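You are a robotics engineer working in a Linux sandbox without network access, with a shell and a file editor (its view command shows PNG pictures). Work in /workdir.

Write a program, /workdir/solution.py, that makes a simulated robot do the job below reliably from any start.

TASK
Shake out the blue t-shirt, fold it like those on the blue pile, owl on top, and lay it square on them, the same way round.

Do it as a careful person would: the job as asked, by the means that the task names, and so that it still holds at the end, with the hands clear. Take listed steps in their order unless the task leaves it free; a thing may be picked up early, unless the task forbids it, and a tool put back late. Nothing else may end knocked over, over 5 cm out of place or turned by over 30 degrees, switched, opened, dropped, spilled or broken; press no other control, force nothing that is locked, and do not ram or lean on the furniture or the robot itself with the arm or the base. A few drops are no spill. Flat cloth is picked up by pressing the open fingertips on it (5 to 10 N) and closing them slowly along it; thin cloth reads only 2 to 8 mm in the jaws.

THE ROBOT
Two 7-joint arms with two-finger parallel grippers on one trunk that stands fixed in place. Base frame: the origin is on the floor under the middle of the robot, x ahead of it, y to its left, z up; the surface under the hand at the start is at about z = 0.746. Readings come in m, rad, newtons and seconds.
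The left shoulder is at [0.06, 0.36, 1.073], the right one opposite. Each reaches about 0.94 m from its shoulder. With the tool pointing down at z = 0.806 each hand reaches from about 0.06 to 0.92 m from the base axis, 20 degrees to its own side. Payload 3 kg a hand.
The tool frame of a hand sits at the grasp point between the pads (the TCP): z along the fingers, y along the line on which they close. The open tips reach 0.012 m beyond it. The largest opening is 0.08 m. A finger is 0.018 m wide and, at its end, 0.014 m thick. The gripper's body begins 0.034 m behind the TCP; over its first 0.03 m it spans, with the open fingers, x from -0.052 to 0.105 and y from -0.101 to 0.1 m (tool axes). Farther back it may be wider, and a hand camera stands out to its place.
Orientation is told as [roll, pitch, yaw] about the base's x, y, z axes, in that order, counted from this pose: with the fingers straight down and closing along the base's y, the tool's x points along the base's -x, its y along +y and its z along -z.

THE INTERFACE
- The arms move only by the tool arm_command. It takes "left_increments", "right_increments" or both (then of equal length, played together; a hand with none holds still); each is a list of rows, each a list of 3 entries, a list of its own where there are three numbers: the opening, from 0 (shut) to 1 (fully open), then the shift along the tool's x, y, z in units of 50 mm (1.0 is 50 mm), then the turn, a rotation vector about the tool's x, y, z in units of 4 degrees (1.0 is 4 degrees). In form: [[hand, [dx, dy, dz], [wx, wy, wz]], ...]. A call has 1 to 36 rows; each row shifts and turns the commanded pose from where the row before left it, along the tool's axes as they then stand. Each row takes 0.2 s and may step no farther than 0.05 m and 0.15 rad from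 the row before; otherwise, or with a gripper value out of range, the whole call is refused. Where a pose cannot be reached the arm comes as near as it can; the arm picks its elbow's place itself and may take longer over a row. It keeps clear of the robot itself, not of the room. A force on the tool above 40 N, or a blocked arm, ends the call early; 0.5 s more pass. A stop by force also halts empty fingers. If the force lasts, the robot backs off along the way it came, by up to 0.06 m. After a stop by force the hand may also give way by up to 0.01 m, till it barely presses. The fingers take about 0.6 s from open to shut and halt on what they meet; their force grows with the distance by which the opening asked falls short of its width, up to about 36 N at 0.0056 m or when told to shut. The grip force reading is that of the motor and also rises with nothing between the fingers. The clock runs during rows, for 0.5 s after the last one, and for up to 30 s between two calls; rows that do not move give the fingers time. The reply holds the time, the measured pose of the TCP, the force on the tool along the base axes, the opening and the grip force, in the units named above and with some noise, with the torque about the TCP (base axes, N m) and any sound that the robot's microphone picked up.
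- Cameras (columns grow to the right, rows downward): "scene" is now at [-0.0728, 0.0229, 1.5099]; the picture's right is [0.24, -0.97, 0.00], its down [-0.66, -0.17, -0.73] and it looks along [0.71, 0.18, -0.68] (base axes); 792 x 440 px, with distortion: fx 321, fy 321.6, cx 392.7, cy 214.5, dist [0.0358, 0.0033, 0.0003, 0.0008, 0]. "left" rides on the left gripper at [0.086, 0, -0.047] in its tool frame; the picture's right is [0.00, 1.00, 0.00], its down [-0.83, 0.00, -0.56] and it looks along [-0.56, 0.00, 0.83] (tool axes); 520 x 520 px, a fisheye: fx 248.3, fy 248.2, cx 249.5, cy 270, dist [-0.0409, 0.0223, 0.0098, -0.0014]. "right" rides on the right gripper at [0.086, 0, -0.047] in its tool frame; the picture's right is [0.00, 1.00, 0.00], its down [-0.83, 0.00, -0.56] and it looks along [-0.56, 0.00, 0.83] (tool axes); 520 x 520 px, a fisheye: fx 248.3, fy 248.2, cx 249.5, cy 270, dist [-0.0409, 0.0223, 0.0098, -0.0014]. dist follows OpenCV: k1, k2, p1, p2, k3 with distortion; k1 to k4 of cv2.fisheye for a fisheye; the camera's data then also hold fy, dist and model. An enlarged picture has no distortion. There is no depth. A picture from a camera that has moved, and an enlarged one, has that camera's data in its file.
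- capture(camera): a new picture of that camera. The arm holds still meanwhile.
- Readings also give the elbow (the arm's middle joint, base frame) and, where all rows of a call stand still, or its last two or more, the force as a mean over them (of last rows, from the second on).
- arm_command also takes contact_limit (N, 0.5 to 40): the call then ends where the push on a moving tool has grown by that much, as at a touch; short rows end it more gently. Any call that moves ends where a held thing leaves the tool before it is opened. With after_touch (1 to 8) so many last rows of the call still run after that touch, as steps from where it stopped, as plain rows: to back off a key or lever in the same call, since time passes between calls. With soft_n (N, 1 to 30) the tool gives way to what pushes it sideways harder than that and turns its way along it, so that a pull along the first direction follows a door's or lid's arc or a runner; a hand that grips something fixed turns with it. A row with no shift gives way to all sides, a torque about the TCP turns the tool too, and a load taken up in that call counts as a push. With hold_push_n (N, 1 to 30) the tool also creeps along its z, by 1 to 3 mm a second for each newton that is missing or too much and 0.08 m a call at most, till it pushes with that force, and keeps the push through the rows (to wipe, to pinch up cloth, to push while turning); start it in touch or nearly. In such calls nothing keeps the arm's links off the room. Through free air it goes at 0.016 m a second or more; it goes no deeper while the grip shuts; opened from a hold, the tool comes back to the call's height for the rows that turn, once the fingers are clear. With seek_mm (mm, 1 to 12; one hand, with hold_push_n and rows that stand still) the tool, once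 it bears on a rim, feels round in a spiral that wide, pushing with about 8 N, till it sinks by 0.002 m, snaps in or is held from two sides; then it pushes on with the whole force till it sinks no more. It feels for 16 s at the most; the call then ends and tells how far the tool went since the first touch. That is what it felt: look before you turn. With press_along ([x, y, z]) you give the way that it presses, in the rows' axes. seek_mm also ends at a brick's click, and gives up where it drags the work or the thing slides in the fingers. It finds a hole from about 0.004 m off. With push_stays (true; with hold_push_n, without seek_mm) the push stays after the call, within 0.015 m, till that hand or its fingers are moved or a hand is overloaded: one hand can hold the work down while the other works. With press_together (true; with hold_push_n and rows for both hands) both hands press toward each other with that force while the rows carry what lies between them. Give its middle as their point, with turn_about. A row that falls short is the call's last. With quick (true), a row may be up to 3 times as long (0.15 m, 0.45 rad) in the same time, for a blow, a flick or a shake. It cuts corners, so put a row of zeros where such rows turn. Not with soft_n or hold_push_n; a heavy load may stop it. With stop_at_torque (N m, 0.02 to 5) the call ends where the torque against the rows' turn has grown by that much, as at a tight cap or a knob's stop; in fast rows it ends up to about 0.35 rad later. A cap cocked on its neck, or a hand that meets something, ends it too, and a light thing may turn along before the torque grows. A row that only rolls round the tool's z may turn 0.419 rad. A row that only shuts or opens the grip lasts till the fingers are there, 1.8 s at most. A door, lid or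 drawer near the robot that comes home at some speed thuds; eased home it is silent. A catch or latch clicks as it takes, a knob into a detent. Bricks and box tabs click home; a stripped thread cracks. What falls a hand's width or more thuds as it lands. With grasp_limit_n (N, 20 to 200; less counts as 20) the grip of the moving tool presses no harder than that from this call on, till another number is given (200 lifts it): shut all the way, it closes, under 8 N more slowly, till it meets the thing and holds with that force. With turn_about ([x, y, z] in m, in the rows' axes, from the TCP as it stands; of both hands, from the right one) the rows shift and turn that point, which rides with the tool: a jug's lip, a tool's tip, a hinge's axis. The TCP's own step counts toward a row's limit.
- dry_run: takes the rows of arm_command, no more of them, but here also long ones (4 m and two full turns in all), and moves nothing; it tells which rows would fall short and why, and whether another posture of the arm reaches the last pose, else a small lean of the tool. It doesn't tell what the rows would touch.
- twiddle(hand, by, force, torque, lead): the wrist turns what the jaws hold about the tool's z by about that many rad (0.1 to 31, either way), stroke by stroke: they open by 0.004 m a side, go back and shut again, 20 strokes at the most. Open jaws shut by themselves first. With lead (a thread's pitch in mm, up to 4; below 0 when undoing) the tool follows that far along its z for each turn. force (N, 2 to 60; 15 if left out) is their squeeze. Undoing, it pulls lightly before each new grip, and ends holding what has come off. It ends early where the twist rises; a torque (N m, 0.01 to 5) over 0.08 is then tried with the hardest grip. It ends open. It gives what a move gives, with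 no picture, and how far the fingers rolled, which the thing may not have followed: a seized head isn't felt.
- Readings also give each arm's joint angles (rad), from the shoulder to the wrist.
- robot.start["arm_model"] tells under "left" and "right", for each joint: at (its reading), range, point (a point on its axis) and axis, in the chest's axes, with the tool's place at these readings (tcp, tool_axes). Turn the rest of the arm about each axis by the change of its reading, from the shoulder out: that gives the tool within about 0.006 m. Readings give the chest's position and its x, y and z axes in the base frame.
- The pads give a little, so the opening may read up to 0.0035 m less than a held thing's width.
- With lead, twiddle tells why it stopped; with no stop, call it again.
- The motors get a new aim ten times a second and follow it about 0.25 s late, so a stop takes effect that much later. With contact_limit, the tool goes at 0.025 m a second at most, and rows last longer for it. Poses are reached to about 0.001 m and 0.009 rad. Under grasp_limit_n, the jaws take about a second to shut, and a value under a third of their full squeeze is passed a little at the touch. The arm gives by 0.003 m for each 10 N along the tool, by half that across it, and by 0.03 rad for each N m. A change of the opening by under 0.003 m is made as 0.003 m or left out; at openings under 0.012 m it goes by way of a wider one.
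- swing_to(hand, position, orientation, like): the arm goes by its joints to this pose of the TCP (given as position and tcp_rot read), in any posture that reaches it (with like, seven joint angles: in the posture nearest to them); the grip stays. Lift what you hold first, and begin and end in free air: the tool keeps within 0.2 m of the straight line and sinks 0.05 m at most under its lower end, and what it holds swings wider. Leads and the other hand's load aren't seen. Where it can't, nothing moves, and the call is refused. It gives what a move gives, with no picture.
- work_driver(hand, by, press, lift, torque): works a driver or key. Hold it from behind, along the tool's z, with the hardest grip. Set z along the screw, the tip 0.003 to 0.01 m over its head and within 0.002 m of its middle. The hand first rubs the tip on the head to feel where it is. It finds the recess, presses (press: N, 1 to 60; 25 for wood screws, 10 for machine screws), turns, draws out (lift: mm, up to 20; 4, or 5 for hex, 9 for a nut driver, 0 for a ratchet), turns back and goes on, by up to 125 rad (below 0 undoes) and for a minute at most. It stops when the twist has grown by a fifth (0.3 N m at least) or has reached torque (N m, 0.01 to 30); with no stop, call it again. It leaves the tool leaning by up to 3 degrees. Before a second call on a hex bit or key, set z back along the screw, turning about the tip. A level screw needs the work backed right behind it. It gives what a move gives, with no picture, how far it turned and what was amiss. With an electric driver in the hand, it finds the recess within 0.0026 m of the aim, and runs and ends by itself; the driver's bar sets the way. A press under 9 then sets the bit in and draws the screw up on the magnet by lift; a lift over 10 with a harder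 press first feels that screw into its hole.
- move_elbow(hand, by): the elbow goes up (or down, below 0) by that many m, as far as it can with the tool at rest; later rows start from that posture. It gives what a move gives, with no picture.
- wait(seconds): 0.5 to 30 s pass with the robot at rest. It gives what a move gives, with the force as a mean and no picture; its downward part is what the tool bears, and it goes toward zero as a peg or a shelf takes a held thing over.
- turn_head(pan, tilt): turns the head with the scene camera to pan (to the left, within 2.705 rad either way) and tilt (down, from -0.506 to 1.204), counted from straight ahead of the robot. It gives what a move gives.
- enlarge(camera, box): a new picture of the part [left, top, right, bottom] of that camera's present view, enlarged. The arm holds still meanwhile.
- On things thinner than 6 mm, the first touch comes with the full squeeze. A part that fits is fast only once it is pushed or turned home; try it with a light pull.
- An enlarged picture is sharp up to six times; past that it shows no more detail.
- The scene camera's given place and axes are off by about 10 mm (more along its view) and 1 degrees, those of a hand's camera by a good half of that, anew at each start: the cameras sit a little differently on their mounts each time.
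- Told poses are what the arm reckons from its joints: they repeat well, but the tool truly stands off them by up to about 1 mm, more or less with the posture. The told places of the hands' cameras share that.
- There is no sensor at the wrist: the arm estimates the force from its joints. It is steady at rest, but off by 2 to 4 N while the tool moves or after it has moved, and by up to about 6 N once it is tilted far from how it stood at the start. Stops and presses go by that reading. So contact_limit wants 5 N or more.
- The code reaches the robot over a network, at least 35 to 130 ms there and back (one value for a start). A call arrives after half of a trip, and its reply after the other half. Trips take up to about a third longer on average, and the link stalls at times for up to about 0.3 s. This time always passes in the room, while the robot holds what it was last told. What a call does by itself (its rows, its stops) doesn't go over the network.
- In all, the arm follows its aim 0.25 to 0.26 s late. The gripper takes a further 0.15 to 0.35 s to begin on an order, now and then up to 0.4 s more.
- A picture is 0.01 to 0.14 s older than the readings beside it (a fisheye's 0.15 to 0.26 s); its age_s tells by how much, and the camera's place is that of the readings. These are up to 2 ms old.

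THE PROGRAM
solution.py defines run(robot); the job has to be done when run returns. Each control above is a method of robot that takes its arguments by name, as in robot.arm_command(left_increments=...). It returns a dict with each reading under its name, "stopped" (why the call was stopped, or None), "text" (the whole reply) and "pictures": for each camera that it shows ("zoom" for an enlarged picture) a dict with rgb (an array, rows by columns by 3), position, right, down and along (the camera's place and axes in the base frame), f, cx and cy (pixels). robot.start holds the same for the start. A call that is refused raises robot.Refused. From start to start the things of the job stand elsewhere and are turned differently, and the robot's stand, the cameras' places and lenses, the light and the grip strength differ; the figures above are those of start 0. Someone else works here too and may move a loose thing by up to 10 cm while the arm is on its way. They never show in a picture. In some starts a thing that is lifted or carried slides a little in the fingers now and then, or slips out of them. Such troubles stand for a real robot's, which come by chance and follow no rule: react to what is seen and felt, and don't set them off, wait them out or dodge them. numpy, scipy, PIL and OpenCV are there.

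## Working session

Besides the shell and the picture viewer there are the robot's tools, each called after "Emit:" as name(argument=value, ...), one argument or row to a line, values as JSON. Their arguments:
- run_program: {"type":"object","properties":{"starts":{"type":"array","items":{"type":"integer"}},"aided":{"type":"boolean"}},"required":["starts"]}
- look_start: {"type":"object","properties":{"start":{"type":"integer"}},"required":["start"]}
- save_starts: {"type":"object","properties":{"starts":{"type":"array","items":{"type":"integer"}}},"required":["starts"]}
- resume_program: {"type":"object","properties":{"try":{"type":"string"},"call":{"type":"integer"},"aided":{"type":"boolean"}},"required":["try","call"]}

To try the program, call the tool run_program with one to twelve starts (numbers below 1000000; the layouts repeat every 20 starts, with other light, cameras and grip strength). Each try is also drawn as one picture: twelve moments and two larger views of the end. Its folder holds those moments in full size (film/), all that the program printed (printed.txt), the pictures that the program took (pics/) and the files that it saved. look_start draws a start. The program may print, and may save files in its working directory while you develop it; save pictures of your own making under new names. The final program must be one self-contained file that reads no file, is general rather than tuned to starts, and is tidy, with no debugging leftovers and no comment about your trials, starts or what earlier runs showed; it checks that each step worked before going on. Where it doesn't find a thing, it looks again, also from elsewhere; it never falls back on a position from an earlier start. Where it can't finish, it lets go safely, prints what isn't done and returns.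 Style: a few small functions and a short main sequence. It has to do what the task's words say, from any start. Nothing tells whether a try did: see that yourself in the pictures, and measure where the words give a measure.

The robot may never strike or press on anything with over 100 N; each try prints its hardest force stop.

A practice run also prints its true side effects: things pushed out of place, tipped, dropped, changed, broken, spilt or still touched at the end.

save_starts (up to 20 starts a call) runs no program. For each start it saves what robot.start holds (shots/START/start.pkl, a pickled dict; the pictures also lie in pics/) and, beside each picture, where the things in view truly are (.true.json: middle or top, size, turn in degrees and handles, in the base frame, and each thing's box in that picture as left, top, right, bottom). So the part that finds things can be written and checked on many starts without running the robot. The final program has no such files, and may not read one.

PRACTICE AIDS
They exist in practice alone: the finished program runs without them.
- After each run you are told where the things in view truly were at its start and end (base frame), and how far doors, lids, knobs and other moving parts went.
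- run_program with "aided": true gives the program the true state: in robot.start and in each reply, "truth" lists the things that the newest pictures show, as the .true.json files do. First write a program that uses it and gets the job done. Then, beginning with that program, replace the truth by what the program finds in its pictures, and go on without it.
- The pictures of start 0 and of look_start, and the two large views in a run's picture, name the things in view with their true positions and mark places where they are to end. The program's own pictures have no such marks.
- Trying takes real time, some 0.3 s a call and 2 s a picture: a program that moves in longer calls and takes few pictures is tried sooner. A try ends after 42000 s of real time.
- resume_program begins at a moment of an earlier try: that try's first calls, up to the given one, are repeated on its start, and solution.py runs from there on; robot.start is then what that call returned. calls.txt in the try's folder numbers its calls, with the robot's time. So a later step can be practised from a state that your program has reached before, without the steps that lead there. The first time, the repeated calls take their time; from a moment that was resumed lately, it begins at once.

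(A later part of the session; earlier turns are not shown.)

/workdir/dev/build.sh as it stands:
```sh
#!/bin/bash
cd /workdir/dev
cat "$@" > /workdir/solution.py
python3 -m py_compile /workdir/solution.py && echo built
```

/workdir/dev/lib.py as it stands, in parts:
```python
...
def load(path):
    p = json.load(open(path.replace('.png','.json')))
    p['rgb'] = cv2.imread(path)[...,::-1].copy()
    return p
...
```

```bash
cd /workdir/dev; cat head.py mot.py vis.py
```

```text
"""Shakes out the blue t-shirt, folds it like those on the pile and lays it on them."""

import cv2
import numpy as np
from scipy import ndimage, optimize
from scipy.spatial import cKDTree
from scipy.spatial.transform import Rotation as Rot

HANDS = ("left", "right")
SIDE = {"left": 1, "right": -1}
DOWN = np.diag([-1.0, 1.0, -1.0])
FULL_OPENING = 0.08
TIP = 0.012


def other(hand):
    return HANDS[hand == "left"]


def unit(v):
    v = np.asarray(v, float)
    return v / max(np.linalg.norm(v), 1e-9)


def heading(v):
    return np.arctan2(v[1], v[0])


def along(angle):
    return np.array([np.cos(angle), np.sin(angle)])


def wrap(angle, middle=0.0, period=2 * np.pi):
    return (angle - middle + period / 2) % period + middle - period / 2


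def pose(xy, z, yaw=0.0, lean=(0.0, 0.0)):
    """A tool pose as one vector; lean is the angle by which the fingers point along x and y."""
    return np.array([xy[0], xy[1], z, yaw, lean[0], lean[1]], float)


def axes(p):
    return (Rot.from_rotvec([p[5], -p[4], 0]) * Rot.from_rotvec([0, 0, p[3]])).as_matrix() @ DOWN


class Arms:
    """Moves the hands through poses in the base frame and keeps the newest readings."""

    def __init__(self, robot):
        self.robot, self.state = robot, dict(robot.start)
        chest = np.array(self.state["chest position"])
        self.shoulder = {h: chest + self.state["arm_model"][h]["point"][0] for h in HANDS}
        self.opening = {h: min(self.width(h), FULL_OPENING) if self.width(h) > 0.02 else 0.0 for h in HANDS}

    def call(self, name, **arguments):
        reply = getattr(self.robot, name)(**arguments)
        self.state.update(reply)
        return reply

    def width(self, hand):
        return self.state[hand + "_grip_width"]

    def azimuth(self, hand, xy):
        return heading(np.asarray(xy)[:2] - self.shoulder[hand][:2])

    def easy_yaw(self, hand, xy):
        """The middle of the wrist's range of turn at this place."""
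        return self.azimuth(hand, xy) - 0.785 * SIDE[hand]

    def at(self, hand):
        position = self.state[hand + "_position"]
        turn = Rot.from_euler("xyz", self.state[hand + "_tcp_rot"])
        fingers = turn.apply([0, 0, -1])
        lean = unit(fingers[:2]) * np.arccos(np.clip(-fingers[2], -1, 1))
        yaw = heading((Rot.from_rotvec([-lean[1], lean[0], 0]) * turn).apply([1, 0, 0]))
        return pose(position, position[2], wrap(yaw, self.easy_yaw(hand, position)), lean)

    def stretch(self, hand, p):
        """Distance from the shoulder to the wrist in this pose."""
        fingers = axes(p)[:, 2]
        out = np.append(along(self.azimuth(hand, p)), 0)
        wrist = p[:3] - 0.207 * fingers - 0.088 * unit(out - fingers * (out @ fingers))
        return np.linalg.norm(wrist - self.shoulder[hand])

    def reachable(self, hand, p):
        """The pose, leaning just as far as the arm's length demands."""
        p = np.array(p, float)
        for _ in range(60):
            length = self.stretch(hand, p)
            if 0.225 <= length <= 0.70:
                break
            p[4:] += 0.01 * along(self.azimuth(hand, p)) * (1 if length > 0.70 else -1)
        return p

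    def send(self, tracks, **options):
        """One call of rows: for each hand a list of (pose, opening)."""
        increments = {}
        for hand, track in tracks.items():
            rows, last = increments.setdefault(hand + "_increments", []), self.at(hand)
            for p, opening in track:
                back = axes(last).T
                shift = back @ (p - last)[:3] / 0.05
                turn = Rot.from_matrix(back @ axes(p)).as_rotvec(degrees=True) / 4
                rows.append([float(opening / FULL_OPENING), shift.tolist(), turn.tolist()])
                last, self.opening[hand] = p, opening
        return not self.call("arm_command", **increments, **options)["stopped"]

    def gap(self, hand, p):
        return np.linalg.norm((self.at(hand) - p) * [1, 1, 1, 0.15, 0.15, 0.15])

    def raise_elbow(self, hand):
        self.call("move_elbow", hand=hand, by=0.3)

    def move(self, ways, opening=None, step=0.048, rest=0, gently=False, **options):
        """Takes each hand through its list of poses, all hands in step. False if they didn't get there."""
        for _ in range(3):
            tracks, legs = self.plan(ways, opening, step, rest, gently)
            for first in range(0, max(len(legs) - 1, 1), 35):
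                part = {h: track[first:first + 36] for h, track in tracks.items()}
                if not self.send(part, **options):
                    return False
                gaps = np.max([[self.gap(h, p) for p, _ in track] for h, track in part.items()], axis=0)
                if gaps[-1] > 0.012:
                    break
            else:
                return True
            ways = {h: way[legs[first + gaps.argmin()]:] for h, way in ways.items()}
            for hand in ways:
                self.raise_elbow(hand)
        return False

    def plan(self, ways, opening, step, rest, gently):
        """Cuts the ways into rows; also tells to which leg of the ways each row belongs."""
        last, tracks, legs = {h: self.at(h) for h in ways}, {h: [] for h in ways}, []
        for k, goals in enumerate(zip(*ways.values())):
            shifts = {h: self.reachable(h, goal) - last[h] for h, goal in zip(ways, goals)}
            rows = int(np.ceil(max(max(np.linalg.norm(d[:3]) / step, np.linalg.norm(d[3:]) / 0.135, 1) for d in shifts.values())))
            shares = np.linspace(0, 1, rows + 1)[1:]
            if gently:
                shares = (1 - np.cos(np.linspace(0, np.pi, max(int(1.6 * rows) + 2, 9))[1:])) / 2
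            for hand, shift in shifts.items():
                tracks[hand] += [(last[hand] + share * shift, opening or self.opening[hand]) for share in shares]
                last[hand] = last[hand] + shift
            legs += [k] * len(shares)
        return {h: track + track[-1:] * rest for h, track in tracks.items()}, legs + legs[-1:] * rest

    def grip(self, hands, opening, rows=1, **options):
        return self.send({h: [(self.at(h), opening)] * rows for h in hands}, **options)

    def sweep(self, hands, opening, inward):
        """Changes the opening slowly, with the finger on the inward side standing still."""
        start = max(self.width(hands[0]), 0.01)
        return self.send({h: [(self.at(h) + np.r_[inward * (start - gap) / 2, 0, 0, 0, 0], gap)
                              for gap in np.linspace(start, opening, 8)[1:]] for h in hands})

    def holds(self, hand):
        return self.opening[hand] == 0 and self.width(hand) > 0.001

    def capture(self, camera):
        return self.call("capture", camera=camera)["pictures"][camera]


# ---------------------------------------------------------------- cameras

class Camera:
    """A picture of a hand's fisheye; mount (turn and shift) corrects the told place."""

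    def __init__(self, picture, mount=np.zeros(6)):
        self.picture = picture
        told = np.array([picture[k] for k in ("right", "down", "along")]).T
        self.axes = told @ Rot.from_rotvec(mount[:3]).as_matrix()
        self.position = np.array(picture["position"]) + told @ mount[3:]

    def rays(self, xy, z):
        points = np.concatenate([xy, np.full(np.shape(xy)[:-1] + (1,), z)], -1)
        return (points - self.position) @ self.axes

    def ground(self, rays, z):
        rays = rays @ self.axes.T
        return self.position[:2] + rays[..., :2] * (z - self.position[2]) / rays[..., 2:]

    def sample(self, xy, z):
        """Colours at these places of a level plane, and where the hand doesn't hide them."""
        x, y, depth = np.moveaxis(self.rays(xy, z), -1, 0)
        k, radius = self.picture["dist"], np.hypot(x, y) + 1e-9
        angle = np.arctan2(radius, depth)
        scale = angle * np.polyval([k[3], k[2], k[1], k[0], 1], angle ** 2) / radius
        u, v = x * scale, y * scale
        columns = (self.picture["f"] * u + self.picture["cx"]).astype("f4")
        rows = (self.picture["fy"] * v + self.picture["cy"]).astype("f4")
        rgb = cv2.remap(self.picture["rgb"].astype("f4"), columns, rows, cv2.INTER_LINEAR)
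        return rgb, (angle < 1.0) & ((v < 0.27) | ((v < 0.7) & (abs(u) < 0.3)))


class TopView:
    """A level square of the table as seen from straight above; rows run along x, columns along y."""

    def __init__(self, camera, middle, half, z, cell=0.0015):
        self.camera, self.z, self.cell = camera, z, cell
        self.corner = np.asarray(middle, float)[:2] - half
        steps = np.arange(0, 2 * half, cell)
        self.xy = self.corner + np.stack(np.meshgrid(steps, steps, indexing="ij"), -1)
        self.rgb, self.seen = camera.sample(self.xy, z)
        red, green, blue = np.moveaxis(np.log(cv2.GaussianBlur(self.rgb, (0, 0), 0.7) + 4), -1, 0)
        greenish = self.seen & (green - red > 0.2) & (green - blue > 0.05)
        tints = np.stack([blue - green, red - green], -1)
        blueness, redness = np.moveaxis(tints - np.median(tints[greenish], 0), -1, 0)
        self.mat = self.seen & (abs(blueness) < 0.2) & (redness < 0.3)
        self.blue = self.seen & (blueness > 0.27) & (blue - red > 0.15)
        self.pink = self.seen & (blueness > 0.2) & (red - green > 0.25)

    def place(self, cells):
        return self.corner + self.cell * np.asarray(cells, float)

    def patches(self, mask, least_area):
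        """The mask's connected patches with their holes filled, the largest first."""
        mask = ndimage.binary_opening(ndimage.binary_closing(mask, iterations=2), iterations=2)
        labels, count = ndimage.label(ndimage.binary_fill_holes(mask))
        found = [labels == i for i in np.flatnonzero(np.bincount(labels.ravel()) * self.cell ** 2 > least_area) if i]
        return sorted(found, key=np.sum, reverse=True)

    def grid_lines(self):
        light = np.log(self.rgb[..., 0] + 4)
        return cv2.GaussianBlur(light, (0, 0), 0.003 / self.cell) - cv2.GaussianBlur(light, (0, 0), 0.008 / self.cell)


def grid_matches(first, second, size=64, search=14):
    """Pairs of places at which two top views show the same bit of the mat's grid."""
    lines = first.grid_lines(), second.grid_lines()
    clear = ndimage.binary_erosion(ndimage.binary_closing(first.mat & second.mat, iterations=2), iterations=6)
    pairs = []
    for r, c in np.mgrid[search:len(clear) - size - search:24, search:len(clear) - size - search:24].reshape(2, -1).T:
        if not clear[r:r + size, c:c + size].all():
            continue
        window = lines[1][r - search:r + size + search, c - search:c + size + search]
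        score = cv2.matchTemplate(window, lines[0][r:r + size, c:c + size], cv2.TM_CCOEFF_NORMED)
        i, j = np.unravel_index(score.argmax(), score.shape)
        if score[i, j] > 0.5 and 0 < min(i, j) and max(i, j) < 2 * search:
            peak = [k + (a - c2) / (2 * (a - 2 * b + c2))
                    for k, (a, b, c2) in ((i, score[i - 1:i + 2, j]), (j, score[i, j - 1:j + 2]))]
            middle = np.array([r, c]) + size / 2
            pairs.append([first.place(middle), first.place(middle + peak - search)])
    return np.array(pairs).reshape(-1, 2, 2)


def fit_mount(pictures, middle, z):
    """The camera's true seat on the hand: the one with which all pictures agree on the mat."""
    mount = np.zeros(6)
    for _ in range(3):
        views = [TopView(Camera(p, mount), middle, 0.2, z) for p in pictures]
        links = []
        for i, j in zip(*np.triu_indices(len(views), 1)):
            pairs = grid_matches(views[i], views[j])
            links.append([(pictures[k], views[k].camera.rays(pairs[:, n], z)) for n, k in enumerate((i, j))])

        def misfit(m):
            gaps = [np.subtract(*(Camera(p, m).ground(rays, z) for p, rays in link)).ravel() for link in links]
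            return np.concatenate(gaps + [0.03 * m])

        mount = optimize.least_squares(misfit, mount, loss="cauchy", f_scale=0.001 if mount.any() else 0.004).x
    return mount
```

```bash
cd /workdir/dev; cat see.py unf.py fold.py dbg.py
```

```text
# ---------------------------------------------------------------- the table

class Trouble(Exception):
    """A step didn't work."""


class Miss(Trouble):
    """The fingers didn't catch the cloth."""


class Frame:
    """Axes on the table: u ahead along the heading, v to the left of it."""

    def __init__(self, origin, angle):
        self.origin, self.angle = np.asarray(origin, float), angle
        self.axes = np.array([along(angle), along(angle + np.pi / 2)])

    def __call__(self, u, v):
        return self.origin + np.stack(np.broadcast_arrays(u, v), -1) @ self.axes

    def local(self, xy):
        return (np.asarray(xy)[..., :2] - self.origin) @ self.axes.T


class Cloth:
    """A blue patch in a top view."""

    def __init__(self, view, patch):
        self.view, self.patch = view, patch
        contours, _ = cv2.findContours(patch.astype("u1"), cv2.RETR_EXTERNAL, cv2.CHAIN_APPROX_NONE)
        self.outline = view.place(max(contours, key=len)[:, 0, ::-1])
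        self.inside = view.xy[patch]
        self.middle, self.area = self.inside.mean(0), patch.sum() * view.cell ** 2
        self.owl = view.xy[patch & ndimage.binary_opening(view.pink)]
        self.shows_owl = len(self.owl) * view.cell ** 2 > 0.0008
        self.whole = not (patch & ~ndimage.binary_erosion(view.seen, iterations=3)).any()

    def rectangle(self, angle):
        """The tightest rectangle, as a frame at its middle that heads about along angle, and its size."""
        turn = cv2.minAreaRect(self.outline.astype("f4"))[2]
        frame = Frame(self.middle, wrap(np.radians(turn), angle, np.pi / 2))
        low, high = frame.local(self.outline).min(0), frame.local(self.outline).max(0)
        return Frame(frame(*(low + high) / 2), frame.angle), high - low

    def edges(self, frame, near, far):
        """The right and the left edge, as v, between these two u."""
        u, v = frame.local(self.inside).T
        band = v[(u > near) & (u < far)]
        if not len(band):
            raise Trouble("the shirt doesn't lie as it should")
        return np.array([band.min(), band.max()])

    def squareness(self):
        return self.area / np.prod(self.rectangle(0)[1])


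def eye(xy, z, yaw=0.0, tilt=0.3):
    """A pose from which the hand's camera looks down on xy."""
    return pose(xy, z, yaw, -tilt * along(yaw))


class Table:
    """What the hands' cameras and fingers have found out about the work place."""

    def __init__(self, arms):
        self.arms, self.mounts = arms, {h: np.zeros(6) for h in HANDS}
        self.z = 0.746
        self.find_mat()
        self.feel_mat()
        for hand in HANDS:
            self.calibrate(hand)

    def clear(self, hand):
        """Takes a hand up and out of the way, to its own side."""
        p = self.arms.at(hand)
        aside = [0.42, self.right + (0.72 if hand == "left" else -0.25)]
        aside[1] = SIDE[hand] * max(SIDE[hand] * aside[1], 0.35)
        if np.linalg.norm(p[:2] - aside) > 0.05:
            lifted = np.r_[p[:2], max(p[2], self.z + 0.16), p[3:]]
            self.arms.move({hand: [lifted, pose(aside, self.z + 0.3)]})

    def picture(self, hand, p):
        now = self.arms.at(hand)
        self.arms.move({hand: [np.r_[now[:2], max(now[2], self.z + 0.12), now[3:]], p]}, FULL_OPENING, rest=1)
        return self.arms.capture(hand)

    def view(self, hand, p, middle, half, z, cell=0.0015):
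        return TopView(Camera(self.picture(hand, p), self.mounts[hand]), middle, half, z, cell)

    def overview(self, y):
        return self.view("left", eye([0.56, y], self.z + 0.5), [0.6, y], 0.8, self.z, 0.003)

    def find_mat(self):
        """Finds the front and right edges of the mat."""
        self.arms.move({"right": [pose([0.45, -0.5], self.z + 0.35)]})
        for y in (0.33, 0.1, 0.55):
            view = self.overview(y)
            mats = view.patches(view.mat, 0.2)
            if mats:
                front, right = np.percentile(view.xy[mats[0]], 0.5, axis=0)
                beside = view.xy[view.seen & (abs(view.xy[..., 0] - front - 0.15) < 0.05)]
                if beside[:, 1].min() < right - 0.03:
                    self.front, self.right = front, right
                    self.bare = np.array([front + 0.18, right + 0.25])
                    self.patches = self.cloths(view)
                    return
        raise Trouble("the mat wasn't found")

    def feel_mat(self):
        """Measures the mat's height with the fingertips."""
        spot = self.bare + [0, 0.08]
        self.arms.move({"left": [pose(spot, self.z + 0.1), pose(spot, self.z + 0.028)]}, 0.04)
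        if not self.press(["left"]):
            raise Trouble("the mat wasn't felt")
        self.z = self.arms.at("left")[2] - TIP

    def press(self, hands, force=7):
        """Sinks the open fingers until they bear on what is under them."""
        for _ in range(6):
            self.arms.grip(hands, self.arms.opening[hands[0]], 5, hold_push_n=force)
            if all(self.arms.state[h + "_force"][2] > force - 2 for h in hands):
                return True
        return False

    def calibrate(self, hand):
        self.clear(other(hand))
        pictures = [self.picture(hand, eye(self.bare + ahead * along(SIDE[hand] * yaw), self.z + height, SIDE[hand] * yaw, tilt))
                    for ahead, height, yaw, tilt in
                    ((0.06, 0.31, 0, 0.3), (0.03, 0.13, 0, 0.1), (0.03, 0.21, -1.1, 0.4), (0.03, 0.21, -2.4, 0.2))]
        self.mounts[hand] = fit_mount(pictures, self.bare, self.z)

    def cloths(self, view):
        on_mat = (view.xy[..., 0] > self.front - 0.012) & (view.xy[..., 1] > self.right - 0.055)
        return [Cloth(view, patch) for patch in view.patches((view.blue | view.pink) & on_mat, 0.008)]

    def shirt(self, near, height=0.4, thick=0.005):
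        """Looks at the shirt from above, again and from elsewhere until all of it is in view."""
        for attempt in range(4):
            hand = "left" if near[1] > -0.02 else "right"
            self.clear(other(hand))
            view = self.view(hand, eye(near + [0.06, 0], self.z + height), near, 0.36, self.z + thick)
            found = [c for c in self.cloths(view) if np.linalg.norm(c.middle - self.pile.origin) > 0.14]
            if found:
                cloth = min(found, key=lambda c: np.linalg.norm(c.middle - near))
                if cloth.whole and np.linalg.norm(cloth.middle - near) < 0.09:
                    self.near = cloth.middle
                    return cloth
                near = cloth.middle
            else:
                near = self.bare + [0.1, 0.12 * (attempt - 1)]
            height += 0.04
        raise Trouble("the shirt wasn't found")


# ---------------------------------------------------------------- shaking out

WIDTH, LENGTH, SPAN = 0.31, 0.415, 0.41


def tips(cloth):
    """The two points of the outline that lie farthest apart."""
    hull = cv2.convexHull(cloth.outline.astype("f4"))[:, 0].astype(float)
    gaps = np.linalg.norm(hull[:, None] - hull, axis=-1)
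    return hull[list(np.unravel_index(gaps.argmax(), gaps.shape))]


def hem(cloth, angle):
    """A frame at the middle of the hem, heading out of it about along angle; None if no end lies square."""
    best, found = 0.9, None
    for turn in np.arange(-np.pi, np.pi, 0.02):
        frame = Frame(cloth.middle, angle + turn)
        u, v = frame.local(cloth.inside[::3]).T
        band = u > u.max() - 0.12
        low, high = v[band].min(), v[band].max()
        fill = 3 * band.sum() * cloth.view.cell ** 2 / (0.12 * (high - low)) - 0.02 * abs(turn)
        if fill > best and abs(high - low - WIDTH) < 0.035:
            best, found = fill, Frame(frame(u.max(), (low + high) / 2), frame.angle)
    return found


def corner(cloth, direction):
    """The point of the outline that lies farthest out that way."""
    return cloth.outline[np.argmax(cloth.outline @ direction)]


# ---------------------------------------------------------------- folding

COLLAR = np.array([(0.018, -0.072), (0.012, -0.061), (0.0, -0.053), (0.006, -0.03), (0.009, -0.01),
                   (0.009, 0.01), (0.006, 0.03), (0.0, 0.053), (0.012, 0.061), (0.018, 0.072)])


def locate(cloth, guess, edges):
    """The frame at the collar of the face-down shirt whose side edges lie at these v, and the collar's misfit."""
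    model = np.concatenate([COLLAR] + [np.c_[np.linspace(0.22, 0.38, 6), np.full(6, v)] for v in edges])
    tree, best = cKDTree(cloth.outline), np.r_[guess.origin, guess.angle]
    for reach in (0.04, 0.012, 0.003):
        tries = best + np.mgrid[-1:1:11j, -1:1:11j, -3:3:11j].reshape(3, -1).T * reach
        gaps = np.minimum(tree.query([Frame(t[:2], t[2])(*model.T) for t in tries])[0], 0.012)
        index = np.argmin((gaps ** 1.5).sum(1))
        best = tries[index]
    return Frame(best[:2], best[2]), gaps[index, :len(COLLAR)].mean()

import time as _time
_LOG = open("log.txt", "w")
def log(*a):
    print(*a, file=_LOG, flush=True)
def _f(v, n=3):
    return ",".join(f"{x:.{n}f}" for x in v)
_A = []
def _call(self, name, **kw):
    t = _time.time()
    reply = getattr(self.robot, name)(**kw)
    self.state.update(reply)
    s = self.state
    _A[:] = [self]
    self.n = getattr(self, "n", 0) + 1
    head = reply["text"].split("time:")[0].strip().replace("\n", " ")
    log(f"[{self.n} {name[:3]} {_time.time()-t:.0f}s t={s['time']:.0f}]", (reply.get("stopped") or head)[:130],
        *[f"{h[0]}:{_f(self.at(h)[:3])} {_f(self.at(h)[3:],2)} F{_f(s[h+'_force'],0)} w{1000*s[h+'_grip_width']:.1f} e{s[h+'_elbow'][2]:.2f}" for h in HANDS if h + "_increments" in kw])
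    if name == "capture":
        shirt(self)
    return reply
Arms.call = _call
def shirt(a, quiet=False):
    for t in a.state.get('truth', []):
        if t['name'] == 'blue t-shirt':
            if not quiet:
                c = np.array(t['corners'])
                log('    T', *[_f(k) for k in c], 'size', _f(np.linalg.norm(np.diff(c[:, :2], axis=0), axis=1)), 'N', _f(t['neck']), 'open', t['lies_open'], 'top', t['top_z'])
            return t
import os as _os, pickle as _pickle
RUN = int(_os.path.basename(_os.getcwd())[:3])
START = int(_os.getcwd().split("start")[-1].split("_")[0])

_n = [0]
def snap(cloth, name="", pts=(), lines=()):
    v = cloth.view
    im = np.ascontiguousarray(np.clip(v.rgb, 0, 255).astype("u1")[::-1, ::-1, ::-1])
    def px(xy):
        c = (np.asarray(xy)[..., :2] - v.corner) / v.cell; n = len(v.rgb) - 1
        return np.round(np.stack([n - c[..., 1], n - c[..., 0]], -1)).astype(int)
    for p in pts:
        cv2.circle(im, px(p), 3, (0, 255, 255))
    for l in lines:
        cv2.polylines(im, [px(np.array(l))], False, (0, 0, 255))
    c = px(cloth.middle); r = int(0.27 / v.cell)
    im = np.pad(im, ((r, r), (r, r), (0, 0)))[c[1]:c[1] + 2 * r, c[0]:c[0] + 2 * r].copy()
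    _n[0] += 1
    cv2.putText(im, f"{START} {name}", (4, 22), 0, 0.7, (255, 255, 255), 2)
    t = _A and shirt(_A[0], True)
    if t:
        cv2.putText(im, f"top {t['top_z']}", (4, 2 * r - 8), 0, 0.7, (255, 255, 255), 2)
    cv2.imwrite(f"snap{_n[0]:02d}_{name.split(' ')[0]}.png", im)
    log("snap", _n[0], name)
V = {}
```

```bash
cd /workdir/dev; cat job.py; cat p1.py
```

```text
# ---------------------------------------------------------------- handling cloth

def pair(table, frame, u, half, height, lean=0.0, splay=0.0, turn=np.pi / 2):
    """Poses for both hands side by side, closing along u; splay keeps their wrists apart."""
    return {h: pose(frame(u, SIDE[h] * half), table.z + TIP + height, frame.angle - SIDE[h] * turn,
                    frame.axes.T @ [lean, -SIDE[h] * splay]) for h in HANDS}


def at_height(p, z):
    return np.r_[p[:2], z, p[3:]]


def pinch(table, spots, opening=0.045, inward=None):
    """Presses the open fingers on the cloth and closes them; with inward, the outer one sweeps an edge in."""
    arms, hands = table.arms, list(spots)
    ways = {h: [at_height(arms.at(h), max(arms.at(h)[2], table.z + 0.14)), at_height(p, table.z + 0.15),
                at_height(p, p[2] + 0.03), at_height(p, p[2] + 0.01)] for h, p in spots.items()}
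    if not arms.move(ways, opening):
        raise Miss("the hands didn't get to the shirt")
    table.press(hands)
    if inward is not None:
        arms.sweep(hands, 0.014, inward)
    arms.grip(hands, 0.0)
    log("grab", [round(1000 * arms.width(h), 1) for h in spots])  #D
    if not all(map(arms.holds, hands)):
        raise Miss("the fingers didn't catch the cloth")


def carry(table, way, **options):
    """Takes the held cloth through a list of poses, each given for every holding hand."""
    hands = list(way[0])
    if not table.arms.move({h: [p[h] for p in way] for h in hands}, **options):
        raise Trouble("the hands didn't get through with the shirt")
    if not all(map(table.arms.holds, hands)):
        raise Trouble("the shirt slipped out of the fingers")


def release(table, hands, opening=0.045, inward=None):
    arms = table.arms
    if inward is None:
        arms.grip(hands, opening)
    else:
        arms.sweep(hands, opening, inward)
    arms.move({h: [arms.at(h) + [0, 0, 0.1, 0, 0, 0]] for h in hands})


def arc(start, end, height, rest, tilt):
    """Places, heights and leans on the way that turns cloth over from start to end."""
    return [(start + (end - start) * (1 - np.cos(t)) / 2, height * np.sin(t) + rest * t / np.pi,
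             -np.sign(end - start) * tilt * t / np.pi) for t in np.linspace(0, np.pi, 10)[1:]]


def approach(table, frame, u):
    """Brings both hands over the shirt, well apart."""
    table.arms.move({h: [p] for h, p in pair(table, frame, u, 0.2, 0.22, turn=1.0).items()})


def tip_spot(cloth, tip):
    return cloth.inside[np.linalg.norm(cloth.inside - tip, axis=1) < 0.028].mean(0)


# ---------------------------------------------------------------- the steps

def work_frame(table):
    """Where the collar is to lie and which way the hem, so that both hands reach all of the shirt."""
    collar = np.array([max(table.front + 0.06, 0.345), max(table.right + 0.22, 0.0)])
    reach = np.linalg.norm(collar + [0.39, -0.07] - table.arms.shoulder["right"][:2])
    return Frame(collar, -np.clip((reach - 0.79) / 0.27, 0, 0.2))


def fetch(table, cloth, spot, out):
    """The left hand brings an end of the heap within reach of the right one."""
    arms = table.arms
    away = spot - arms.shoulder["right"][:2]
    goal = spot - unit(away) * max(np.linalg.norm(away) - 0.76, 0.06)
    yaw, turn = wrap(out, arms.easy_yaw("left", spot), np.pi), wrap(heading(goal - cloth.middle) - out)
    table.clear("right")
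    pinch(table, {"left": pose(spot, table.z + 0.01, yaw)})
    carry(table, [{"left": pose(spot + 0.005 * along(out), table.z + 0.04, yaw)},
                  {"left": pose((spot + goal) / 2 + 0.01 * along(out), table.z + 0.04, yaw + turn / 2)},
                  {"left": pose(goal, table.z + 0.022, yaw + turn)}])
    release(table, ["left"])


def shake_out(table, frame):
    """Lifts the shirt by its two outermost ends, shakes it and lays it down towards the robot."""
    arms = table.arms
    for _ in range(3):
        cloth = table.shirt(table.near, 0.33)
        ends = sorted(tips(cloth), key=lambda p: p[1] - 0.5 * p[0])
        snap(cloth, "heap", ends)  #D
        right, left = (tip_spot(cloth, end) for end in ends)
        out = heading(ends[0] - ends[1])
        if np.linalg.norm(right - arms.shoulder["right"][:2]) < 0.8:
            break
        fetch(table, cloth, right, out)
    spots = {"right": pose(right, table.z + 0.01, wrap(out + np.pi, arms.easy_yaw("right", right))),
             "left": pose(left, table.z + 0.01, wrap(out, arms.easy_yaw("left", left)))}
    arms.move({h: [p + np.r_[-SIDE[h] * 0.08 * along(out), 0.21, 0, 0, 0]] for h, p in spots.items()})
    pinch(table, spots)
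    carry(table, [{h: arms.at(h) + np.r_[-SIDE[h] * 0.04 * along(out), 0.15, 0, 0, 0] for h in HANDS}])
    carry(table, [pair(table, frame, 0.3, 0.2, 0.4)], gently=True)
    shakes = [(0.32, 0.51), (0.28, 0.38), (0.32, 0.51), (0.3, 0.38)]
    carry(table, [pair(table, frame, u, 0.2, height) for u, height in np.repeat(shakes, 2, 0)], quick=True, step=0.145)
    carry(table, [pair(table, frame, 0.39, 0.205, 0.34)], gently=True)
    carry(table, [pair(table, frame, 0.06, 0.205, 0.02)], gently=True)
    release(table, HANDS, 0.05)
    table.near = frame(0.2, 0)


def spread(table, frame):
    """Lifts the shirt by the corners of its hem and draws it out flat, face down, the collar nearest."""
    cloth = table.shirt(table.near)
    snap(cloth, "lay1")  #D
    end = hem(cloth, frame.angle)
    if end is None or abs(wrap(end.angle)) > 1.0:
        raise Trouble("the hem wasn't found")
    left, right = (corner(cloth, along(end.angle + SIDE[h] * np.pi / 4)) for h in HANDS)
    end, half = Frame((left + right) / 2, heading(left - right) - np.pi / 2), np.linalg.norm(left - right) / 2 - 0.015
    pinch(table, pair(table, end, -0.01, half, -0.002))
    carry(table, [pair(table, frame, u, half, height) for u, height in ((0.28, 0.12), (0.12, 0.3))])
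    carry(table, [pair(table, frame, -0.04, half, 0.44)], gently=True)
    way = ((0.02, 0.33), (0.09, 0.32), (0.3, 0.12), (0.395, 0.012))
    carry(table, [pair(table, frame, u, half, height) for u, height in way], step=0.035)
    release(table, HANDS)
    table.near = frame(0.2, 0)


def flip(table, frame, spot, fold, shift):
    """Turns the cloth at spot over the line v = fold, and by shift along it."""
    arms = table.arms
    u, v = frame.local(spot)
    hand = min(HANDS, key=lambda h: np.linalg.norm(spot - arms.shoulder[h][:2]) - 0.02 * SIDE[h])
    yaw = wrap(frame.angle, arms.easy_yaw(hand, spot), np.pi)
    table.clear(other(hand))
    pinch(table, {hand: pose(spot, table.z + 0.014, yaw)}, 0.035)
    carry(table, [{hand: pose(frame(u + shift * (v - w) / (2 * (v - fold)), w), table.z + TIP + height, yaw, lean * frame.axes[1])}
                  for w, height, lean in arc(v, 2 * fold - v, 0.55 * abs(v - fold), 0.018, 0.35)])
    release(table, [hand], 0.04)


def fold_side(table, frame, side, opposite):
    """Turns in the sleeve and the hem's corner of one side; the other side's edge lies at v = opposite."""
    for attempt in range(4):
        cloth = table.shirt(table.near)
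        frame, misfit = locate(cloth, frame, [opposite])
        u, v = frame.local(cloth.outline).T
        out = side * v
        sleeve = out[u < 0.2].max() > 0.135
        zone = (u < 0.2) if sleeve else (u > 0.36) if out[u > 0.36].max() > 0.112 else u > 0
        snap(cloth, f"side{side}.{attempt} {out[zone].max():.3f} m{1000*misfit:.1f}", [], [frame(*COLLAR.T), frame([0, 0.415], 0.09), frame([0, 0.415], -0.09)])  #D
        if out[zone].max() < 0.112:
            return frame
        tip = np.median(cloth.outline[zone & (out > out[zone].max() - 0.004)], axis=0)
        flip(table, frame, tip_spot(cloth, tip), side * (V["Fs"] if sleeve else 0.088), V["du"] if sleeve else 0.0)
    return frame


def fold_across(table, frame):
    """Takes the strip by its shoulders and lays them over on the hem."""
    cloth = table.shirt(table.near)
    frame, _ = locate(cloth, frame, [0.088, -0.088])
    widths = [np.ptp(cloth.edges(frame, u, u + 0.03)) for u in (0.04, 0.12, 0.2, 0.28, 0.36)]
    near, far = (frame(u, cloth.edges(frame, u - 0.03, u + 0.03).mean()) for u in (0.07, 0.35))
    frame = Frame(near - 0.07 * unit(far - near), heading(far - near))
    u, v = frame.local(cloth.outline).T
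    edge = np.median(u[(abs(abs(v) - 0.072) < 0.006) & (u < 0.05)])
    snap(cloth, "strip " + _f(widths).replace("0.", "") + f" {edge:.3f}", [frame(edge, 0.072), frame(edge, -0.072)], [frame([0, 0.415], 0.09), frame([0, 0.415], -0.09)])  #D
    approach(table, frame, 0.22)
    pinch(table, pair(table, frame, edge + V["D"] - 0.02, 0.072, 0.002, 0.1, 0.15), 0.04, frame.axes[0])
    carry(table, [pair(table, frame, u, 0.072, height, lean, 0.15) for u, height, lean in arc(edge + 0.02, 0.412, 0.15, 0.028, 0.5)])
    release(table, HANDS, 0.04, -frame.axes[0])
    table.near = frame(0.31, 0)


def packet(table, name):
    """The folded shirt as it lies on the mat: its picture, frame and size."""
    cloth = table.shirt(table.near, 0.3, 0.016)
    frame, size = cloth.rectangle(0)
    snap(cloth, f"{name} {size[0]:.3f}x{size[1]:.3f} {cloth.squareness():.2f}")  #D
    if not cloth.shows_owl or cloth.squareness() < 0.8:
        raise Trouble("the folded shirt isn't neat")
    return cloth, frame, size


def pull_near(table):
    """Draws the folded shirt by the corners of its fold into line with the pile."""
    cloth, frame, size = packet(table, "cross")
    goal = Frame([table.pile.origin[0] + 0.01, max(table.right + 0.12, 0.1)], table.pile.angle)
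    u, half = 0.016 - size[0] / 2, max(size[1] / 2 - 0.022, 0.068)
    approach(table, frame, 0)
    pinch(table, pair(table, frame, u, half, 0.008, 0, 0.15), 0.055)
    carry(table, [pair(table, frame, u, half, 0.02, 0, 0.15), pair(table, goal, u, half, 0.015, 0, 0.15)], step=0.03)
    release(table, HANDS, 0.055)
    table.near = goal.origin


def lay_on_pile(table):
    """Takes the folded shirt by its left edge, slides it to the pile and lifts it on."""
    arms = table.arms
    top = table.z + 0.042
    table.clear("right")
    view = table.view("left", eye(table.pile.origin + [0.05, 0], top + 0.28), table.pile.origin, 0.2, top - 0.008)
    old = max(table.cloths(view), key=lambda c: c.area)
    pile, pile_size = old.rectangle(0)
    snap(old, f"pile {pile_size[0]:.3f}x{pile_size[1]:.3f} {pile.angle:.3f}")  #D
    cloth, frame, size = packet(table, "dragged")
    u = -0.012
    inner = cloth.edges(frame, u - 0.015, u + 0.015)[1] - 0.04

    def hand(on, v, z, lean=-0.15):
        return {"left": pose(on(u, v), z + TIP, on.angle, lean * on.axes[1])}

    pinch(table, hand(frame, inner + 0.029, table.z + 0.006), 0.055, -frame.axes[1])
    side = -pile_size[1] / 2
    carry(table, [hand(frame, inner + 0.01, table.z + 0.04), hand(pile, side - 0.13, table.z + 0.04)], step=0.025)
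    arms.raise_elbow("left")
    carry(table, [hand(pile, side - 0.02, top + V["h"]), hand(pile, -0.02, top + V["h"]), hand(pile, inner + 0.008, top + 0.012, 0)], step=0.025)
    release(table, ["left"], 0.055, -pile.axes[1])
    view = table.view("left", eye(pile.origin + [0.05, 0], top + 0.28), pile.origin, 0.27, top + 0.015)
    snap(max(table.cloths(view), key=lambda c: c.area), f"end {V['name']}", [], [pile(np.array([-1, -1, 1, 1, -1]) * pile_size[0] / 2, np.array([-1, 1, 1, -1, -1]) * side)])  #D
    table.picture("left", pose(pile(0.0, -0.2), top + 0.1, np.pi / 2, (0, 0.2)))  #D
    table.clear("left")


def let_go(table):
    """Sets down whatever the hands hold and takes them clear."""
    arms = table.arms
    holding = [h for h in HANDS if arms.holds(h)]
    if holding:
        arms.move({h: [at_height(arms.at(h), min(arms.at(h)[2], table.z + 0.07))] for h in holding}, step=0.03)
    release(table, HANDS)


def patiently(step, table, *arguments):
    """Runs a step, and again from its first look if the fingers miss."""
    for _ in range(3):
        try:
            return step(table, *arguments)
        except Miss as miss:
            log("MISS", miss)  #D
            let_go(table)
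    raise Trouble("the fingers didn't catch the cloth")


def run(robot):
    k = START % 12  #D
    V.update(first=[1, -1][k % 2], du=[0, -0.02, -0.04][k // 2 % 3], Fs=[0.1, 0.094][k // 6], D=[0.02, 0.014][k // 2 % 2], h=[0.09, 0.075][k // 3 % 2])  #D
    V["name"] = f"{V['first']} {V['du']} {V['Fs']} D{V['D']}".replace("0.", ".")  #D
    table = Table(Arms(robot))
    pile = max((c for c in table.patches if c.shows_owl), key=Cloth.squareness)
    table.pile = pile.rectangle(0)[0]
    table.near = min((c for c in table.patches if c is not pile), key=lambda c: np.linalg.norm(c.middle - table.bare)).middle
    frame = work_frame(table)
    log("frame", frame.origin, frame.angle, "z", table.z, V)  #D
    _pickle.dump({k: v for k, v in table.__dict__.items() if k not in ("arms", "patches", "pile")} | {"pile": pile.middle}, open("state.pkl", "wb"))  #D
    try:
        patiently(shake_out, table, frame)
        patiently(spread, table, frame)
        frame = patiently(fold_side, table, frame, V["first"], -V["first"] * 0.157)
        frame = patiently(fold_side, table, frame, -V["first"], V["first"] * 0.088)
        patiently(fold_across, table, frame)
        patiently(pull_near, table)
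        patiently(lay_on_pile, table)
    except Trouble as trouble:
        let_go(table)
        print("Not done:", trouble)

def run(robot):
    arms = Arms(robot)
    def q(name):
        print(name, arms.at("left")[:4].round(2), np.round(arms.state["left_joint angles"], 2), np.round(arms.state["left_elbow"], 2))
    arms.move({"right": [pose([0.45, -0.5], 1.1)]})
    for mode in range(3):
        arms.move({"left": [eye([0.52, 0.77], 1.06)]}); q("pile")
        arms.move({"left": [eye([0.53, 0.12], 1.04)]}); q("look")
        arms.move({"left": [pose([0.456, 0.19], 0.9), pose([0.456, 0.19], 0.79, 0.08, (0, -0.15))]}); q("pinch")
        if mode == 1:
            arms.move({"left": [pose([0.50, 0.55], 0.79, 0.02, (0, -0.15))]}, step=0.025); q("slide")
        else:
            arms.move({"left": [pose([0.456, 0.55], 0.79, 0.02, (0, -0.15))]}, step=0.025); q("slide")
        if mode == 2:
            r = arms.call("swing_to", hand="left", position=arms.state["left_position"], orientation=arms.state["left_tcp_rot"], like=[-0.45, 0.1, 0, 2.4, 0, 0.6, -0.4]); q("swing")
        for y, z in ((0.66, 0.886), (0.75, 0.886), (0.82, 0.815)):
            ok = arms.send({"left": arms.plan({"left": [pose([0.456, y], z, 0.02, (0, -0.15))]}, None, 0.025, 0, False)[0]["left"]}); q("lift")
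        print(arms.call("move_elbow", hand="left", by=0.3)["text"][:150]); q("elbow")
        arms.move({"left": [pose([0.456, 0.82], 0.95)]})
```

```bash
cd /workdir/dev; ./build.sh head.py mot.py vis.py see.py p1.py; ls ../runs | tail -30
```

```text
built
013_start20
013_start21
013_start22
013_start23
014_start24
014_start25
014_start26
014_start27
014_start28
014_start29
014_start30
014_start31
014_start32
014_start33
014_start34
014_start35
015_start30
016_start36
016_start37
016_start38
016_start39
016_start40
016_start41
016_start42
016_start43
016_start44
016_start45
016_start46
016_start47
017_start37
```

Emit:
run_program(
  starts=[37],
  aided=true,
)

```text
start 37: the program ran to its end; ended at 63 s after 29 calls; force stops 0; side effects: none; picture: runs/018_start37/film.png
truly, at the start (base frame, m): blue t-shirt middle [0.756, 0.151, 0.774], its own corners (two of the hem, then the upper outer ends) [[0.68, 0.175, 0.743], [0.751, 0.156, 0.743], [0.767, 0.041, 0.743], [0.732, 0.242, 0.743]], the middle of its top edge [0.826, 0.1, 0.747], 21% lying open; blue album page middle [0.662, -0.155, 0.756], turned -90.0 degrees; yellow album page middle [0.75, -0.155, 0.756], turned -90.0 degrees; purple album page middle [0.574, -0.155, 0.756], turned -90.0 degrees; spacer strip middle [0.712, -0.25, 0.755], turned -90.0 degrees; spacer strip middle [0.712, -0.3, 0.755], turned -90.0 degrees; spacer strip middle [0.712, -0.35, 0.755], turned -90.0 degrees; album back cover middle [0.602, -0.35, 0.767], turned -90.0 degrees
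truly, at the end (base frame, m): blue t-shirt middle [0.756, 0.151, 0.774], its own corners (two of the hem, then the upper outer ends) [[0.68, 0.175, 0.743], [0.751, 0.156, 0.743], [0.767, 0.041, 0.743], [0.732, 0.242, 0.743]], the middle of its top edge [0.826, 0.1, 0.747], 21% lying open; folded blue t-shirt middle [0.469, 0.77, 0.773], turned -89.0 degrees; folded blue t-shirt middle [0.479, 0.774, 0.752], turned -91.0 degrees; yellow napkin middle [0.712, 0.733, 0.766], its own corners [[0.738, 0.83, 0.768], [0.705, 0.728, 0.742], [0.766, 0.634, 0.742], [0.778, 0.799, 0.742]], 29% lying open; album back cover middle [0.602, -0.35, 0.767], turned -90.0 degrees
 0.11 1.34 0.39] [0.17 0.31 1.38]
pinch [0.46 0.19 0.79 0.08] [0.17 0.31 0.24 2.62 0.36 0.18 0.13] [0.23 0.31 1.35]
slide [0.46 0.55 0.79 0.02] [-0.55  0.33  0.09  2.52  0.31  0.38 -0.73] [0.22 0.45 1.34]
lift [0.46 0.66 0.89 0.02] [-0.64  0.19 -0.03  2.34  0.18  0.72 -0.8 ] [0.17 0.45 1.37]
lift [0.46 0.75 0.89 0.02] [-0.72  0.34 -0.08  2.11  0.18  0.81 -0.91] [0.19 0.49 1.34]
lift [0.46 0.82 0.82 0.02] [-0.79  0.6  -0.09  1.89  0.21  0.78 -1.01] [0.23 0.54 1.29]
time: 22.3
left_position: [0.4576, 0.8201, 0.8164]
left_tcp_rot: [-0.148, 0.0, 0.019]
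left_force: [-0.1, -1.9, -0.4]
left_wrist_torque: [0.22, 0.13, 0
elbow [0.46 0.82 0.82 0.02] [-0.79  0.6  -0.09  1.89  0.21  0.78 -1.01] [0.23 0.54 1.29]
pile [0.52 0.77 1.06 0.  ] [-0.54  0.37 -0.15  1.57 -0.13  1.44 -0.66] [0.22 0.47 1.34]
look [0.53 0.12 1.04 0.  ] [0.09 0.14 0.35 1.95 0.08 1.34 0.42] [0.18 0.32 1.37]
pinch [0.46 0.19 0.79 0.07] [0.01 0.32 0.36 2.63 0.18 0.16 0.26] [0.23 0.33 1.35]
slide [0.5  0.55 0.79 0.02] [-0.71  0.4   0.26  2.4   0.09  0.42 -0.52] [0.22 0.47 1.33]
lift [0.46 0.66 0.89 0.02] [-0.88  0.19  0.2   2.34  0.12  0.71 -0.75] [0.16 0.46 1.37]
lift [0.46 0.75 0.89 0.01] [-0.93  0.34  0.14  2.12  0.08  0.79 -0.85] [0.18 0.5  1.34]
lift [0.46 0.82 0.81 0.02] [-1.    0.61  0.12  1.89  0.04  0.77 -0.9 ] [0.2  0.56 1.29]
time: 41.2
left_position: [0.4558, 0.8196, 0.8144]
left_tcp_rot: [-0.152, 0.003, 0.021]
left_force: [-0.4, -2.2, -0.8]
left_wrist_torque: [0.06, 0.0, 
elbow [0.46 0.82 0.81 0.02] [-1.    0.6   0.12  1.9   0.04  0.76 -0.9 ] [0.2  0.56 1.29]
pile [0.52 0.77 1.06 0.  ] [-0.75  0.36  0.09  1.58 -0.21  1.44 -0.6 ] [0.2  0.48 1.34]
look [0.53 0.12 1.04 0.  ] [-0.21  0.17  0.67  1.94  0.03  1.34  0.45] [0.19 0.33 1.37]
pinch [0.46 0.19 0.79 0.08] [-0.18  0.35  0.49  2.64 -0.14  0.15  0.5 ] [0.24 0.35 1.34]
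slide [0.46 0.55 0.79 0.02] [-1.07  0.38  0.53  2.53 -0.18  0.37 -0.38] [0.18 0.5  1.34]
swing [0.46 0.55 0.79 0.02] [-0.71  0.33  0.23  2.53  0.17  0.37 -0.63] [0.21 0.46 1.35]
lift [0.46 0.66 0.89 0.02] [-0.82  0.19  0.15  2.34  0.13  0.71 -0.76] [0.17 0.46 1.37]
lift [0.46 0.75 0.89 0.02] [-0.88  0.34  0.09  2.12  0.1   0.8  -0.86] [0.18 0.5  1.34]
lift [0.46 0.82 0.82 0.02] [-0.93  0.6   0.06  1.89  0.1   0.76 -0.94] [0.21 0.56 1.29]
time: 61.9
left_position: [0.4572, 0.8197, 0.8148]
left_tcp_rot: [-0.15, -0.002, 0.017]
left_force: [-0.2, -1.4, -0.2]
left_wrist_torque: [0.05, 0.1, 
elbow [0.46 0.82 0.81 0.02] [-0.93  0.6   0.06  1.9   0.1   0.76 -0.94] [0.21 0.56 1.29]
```

```bash
cd /workdir/runs; tail -32 016_start37/log.txt | cut -c1-260; grep -c . 016_start37/log.txt; tail -5 016_start37/calls.txt | cut -c1-300
```

```text
[110 arm 29s t=237]  l:0.598,0.226,0.763 -1.70,-0.01,-0.15 F2,-2,8 w7.3 e1.27 r:0.575,0.084,0.763 1.44,0.02,0.15 F-1,-4,7 w7.3 e1.19
grab [7.3, 7.3]
[111 arm 51s t=240]  l:0.378,0.192,0.767 -1.57,-0.00,-0.15 F1,-1,2 w7.0 e1.34 r:0.379,0.044,0.766 1.57,-0.00,0.15 F-0,-1,0 w7.0 e1.27
[112 arm 23s t=241]  l:0.377,0.191,0.768 -1.57,-0.00,-0.15 F-0,-1,1 w54.9 e1.34 r:0.379,0.044,0.767 1.57,-0.00,0.15 F-1,-2,-0 w54.6 e1.28
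[113 arm 13s t=243]  l:0.378,0.192,0.867 -1.57,-0.00,-0.15 F-0,-2,-1 w54.9 e1.38 r:0.379,0.043,0.866 1.56,-0.00,0.15 F2,-0,0 w54.6 e1.33
[114 arm 2s t=246]  r:0.421,-0.351,1.042 0.00,-0.00,0.00 F-0,-1,0 w54.6 e1.33
[115 arm 3s t=250]  l:0.514,0.801,1.066 0.00,-0.30,-0.00 F-1,-1,1 w79.8 e1.31
[116 cap 1s t=250] taken
    T 0.370,0.210,0.758 0.372,0.033,0.759 0.573,0.060,0.763 0.561,0.222,0.755 size 0.177,0.203,0.162 N 0.569,0.142,0.748 open 0.27 top 0.776
snap 11 pile 0.218x0.181 0.016
[117 arm 2s t=254]  l:0.536,0.118,1.039 0.00,-0.31,0.00 F0,-2,1 w79.8 e1.35
[118 cap 1s t=254] taken
    T 0.370,0.210,0.758 0.372,0.033,0.759 0.573,0.060,0.763 0.561,0.222,0.755 size 0.177,0.203,0.162 N 0.569,0.142,0.748 open 0.27 top 0.776
snap 12 dragged 0.218x0.194 0.89
[119 arm 6s t=258]  l:0.454,0.208,0.770 0.08,0.02,-0.15 F1,-1,2 w54.9 e1.31
[120 arm 19s t=259]  l:0.454,0.207,0.765 0.08,0.02,-0.15 F1,-1,1 w54.9 e1.31
[121 arm 17s t=261]  l:0.455,0.206,0.761 0.08,0.02,-0.15 F-1,-2,4 w54.9 e1.31
[122 arm 16s t=263]  l:0.455,0.206,0.761 0.08,0.01,-0.15 F-2,-0,6 w54.9 e1.31
[123 arm 33s t=266]  l:0.457,0.187,0.762 0.08,0.02,-0.15 F-1,2,13 w16.1 e1.30
[124 arm 21s t=267]  l:0.457,0.186,0.763 0.07,0.02,-0.16 F-0,-1,14 w10.1 e1.30
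grab [10.1]
[125 arm 47s t=271]  l:0.458,0.550,0.792 0.02,0.00,-0.14 F-0,-2,1 w9.6 e1.30
[126 mov 14s t=272] 
[127 arm 44s t=276]  l:0.456,0.819,0.822 0.01,-0.00,-0.03 F-2,-2,1 w9.4 e1.02
[128 mov 11s t=277] 
[129 arm 8s t=278]  l:0.455,0.820,0.821 0.01,-0.00,-0.03 F0,-2,1 w9.4 e1.03
[130 mov 10s t=279] 
[131 arm 11s t=280]  l:0.455,0.821,0.820 0.01,-0.00,-0.02 F1,-2,1 w9.4 e1.02
[132 mov 10s t=280] 
[133 arm 9s t=281]  l:0.455,0.821,0.813 0.01,-0.00,-0.02 F1,-2,4 w9.4 e1.03
[134 arm 13s t=282]  l:0.455,0.821,0.812 0.01,-0.00,-0.02 F0,-2,2 w45.5 e1.03 r:0.421,-0.350,1.041 0.00,-0.00,0.00 F1,-2,0 w44.7 e1.33
[135 arm 10s t=284]  l:0.454,0.821,0.912 0.01,-0.00,-0.02 F-0,-2,1 w45.5 e1.12 r:0.420,-0.350,1.141 0.00,-0.00,0.00 F0,-1,-1 w44.7 e1.32
178
131 279.6 s arm_command
132 280.5 s move_elbow
133 281.3 s arm_command
134 282.5 s arm_command
135 283.9 s arm_command
```

```bash
cd /workdir; python3 -c "
import pickle,numpy as np
s=pickle.load(open('shots/0/start.pkl','rb'))
m=s['arm_model']['left']
for k in m: print(k, np.round(m[k],3).tolist())
"; for s in 36 38 39 42 44 47; do grep -E "mov" -A1 runs/016_start$s/log.txt | tail -4 | cut -c1-150; done; cat runs/016_start37/calls.txt | head -3; ls runs/016_start37
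```

```text
at [0.082, -0.521, 0.063, 2.741, 0.041, 0.923, 0.115]
range [[-2.862, 2.862], [-1.728, 1.728], [-2.862, 2.862], [0.105, 3.037], [-2.862, 2.862], [-0.576, 3.124], [-3.648, 2.077]]
point [[0.06, 0.36, 0.0], [0.06, 0.36, 0.0], [-0.097, 0.373, 0.274], [-0.026, 0.362, 0.315], [0.327, 0.319, 0.148], [0.327, 0.319, 0.148], [0.414, 0.309, 0.041]]
axis [[0.0, 0.0, -1.0], [0.082, 0.997, 0.0], [0.496, -0.041, -0.868], [0.136, 0.99, 0.031], [-0.791, 0.089, 0.605], [0.111, 0.994, -0.001], [0.002, 0.001, 1.0]]
[134 mov 13s t=290] 
[135 arm 39s t=294]  l:0.404,0.828,0.814 0.03,-0.00,-0.01 F-0,-1,2 w6.4 e1.02
[129 mov 0s t=262] 
[130 arm 0s t=262]  r:0.336,0.101,0.878 1.48,0.11,0.14 F0,-1,-0 w44.5 e1.36
[131 mov 0s t=263] 
[132 arm 3s t=268]  l:0.609,0.145,1.143 0.00,-0.30,0.00 F-1,2,2 w80.0 e1.34
[115 mov 10s t=256] 
[116 arm 36s t=259]  l:0.405,0.788,0.809 0.02,0.00,0.00 F0,-1,2 w7.3 e1.32
1 2.6 s arm_command
2 4.6 s arm_command
3 4.7 s capture
calls.txt
film
film.png
log.txt
pics
printed.txt
snap01_heap.png
snap02_heap.png
snap03_lay1.png
snap04_side-1.0.png
snap05_side-1.1.png
snap06_side-1.2.png
snap07_side1.0.png
snap08_side1.1.png
snap09_strip.png
snap10_cross.png
snap11_pile.png
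snap12_dragged.png
solution.py
state.pklTraceback (most recent call last):
  File "<string>", line 5, in <module>
    for k in m: print(k, np.round(m[k],3).tolist())
                         ~~~~~~~~^^^^^^^^
    return _wrapfunc(a, 'round', decimals=decimals, out=out)
    return _wrapit(obj, method, *args, **kwds)
    result = getattr(arr, method)(*args, **kwds)
numpy._core._exceptions._UFuncOutputCastingError: Cannot cast ufunc 'multiply' output from dtype('float64') to dtype('bool') with casting rule 'same_kind'
```

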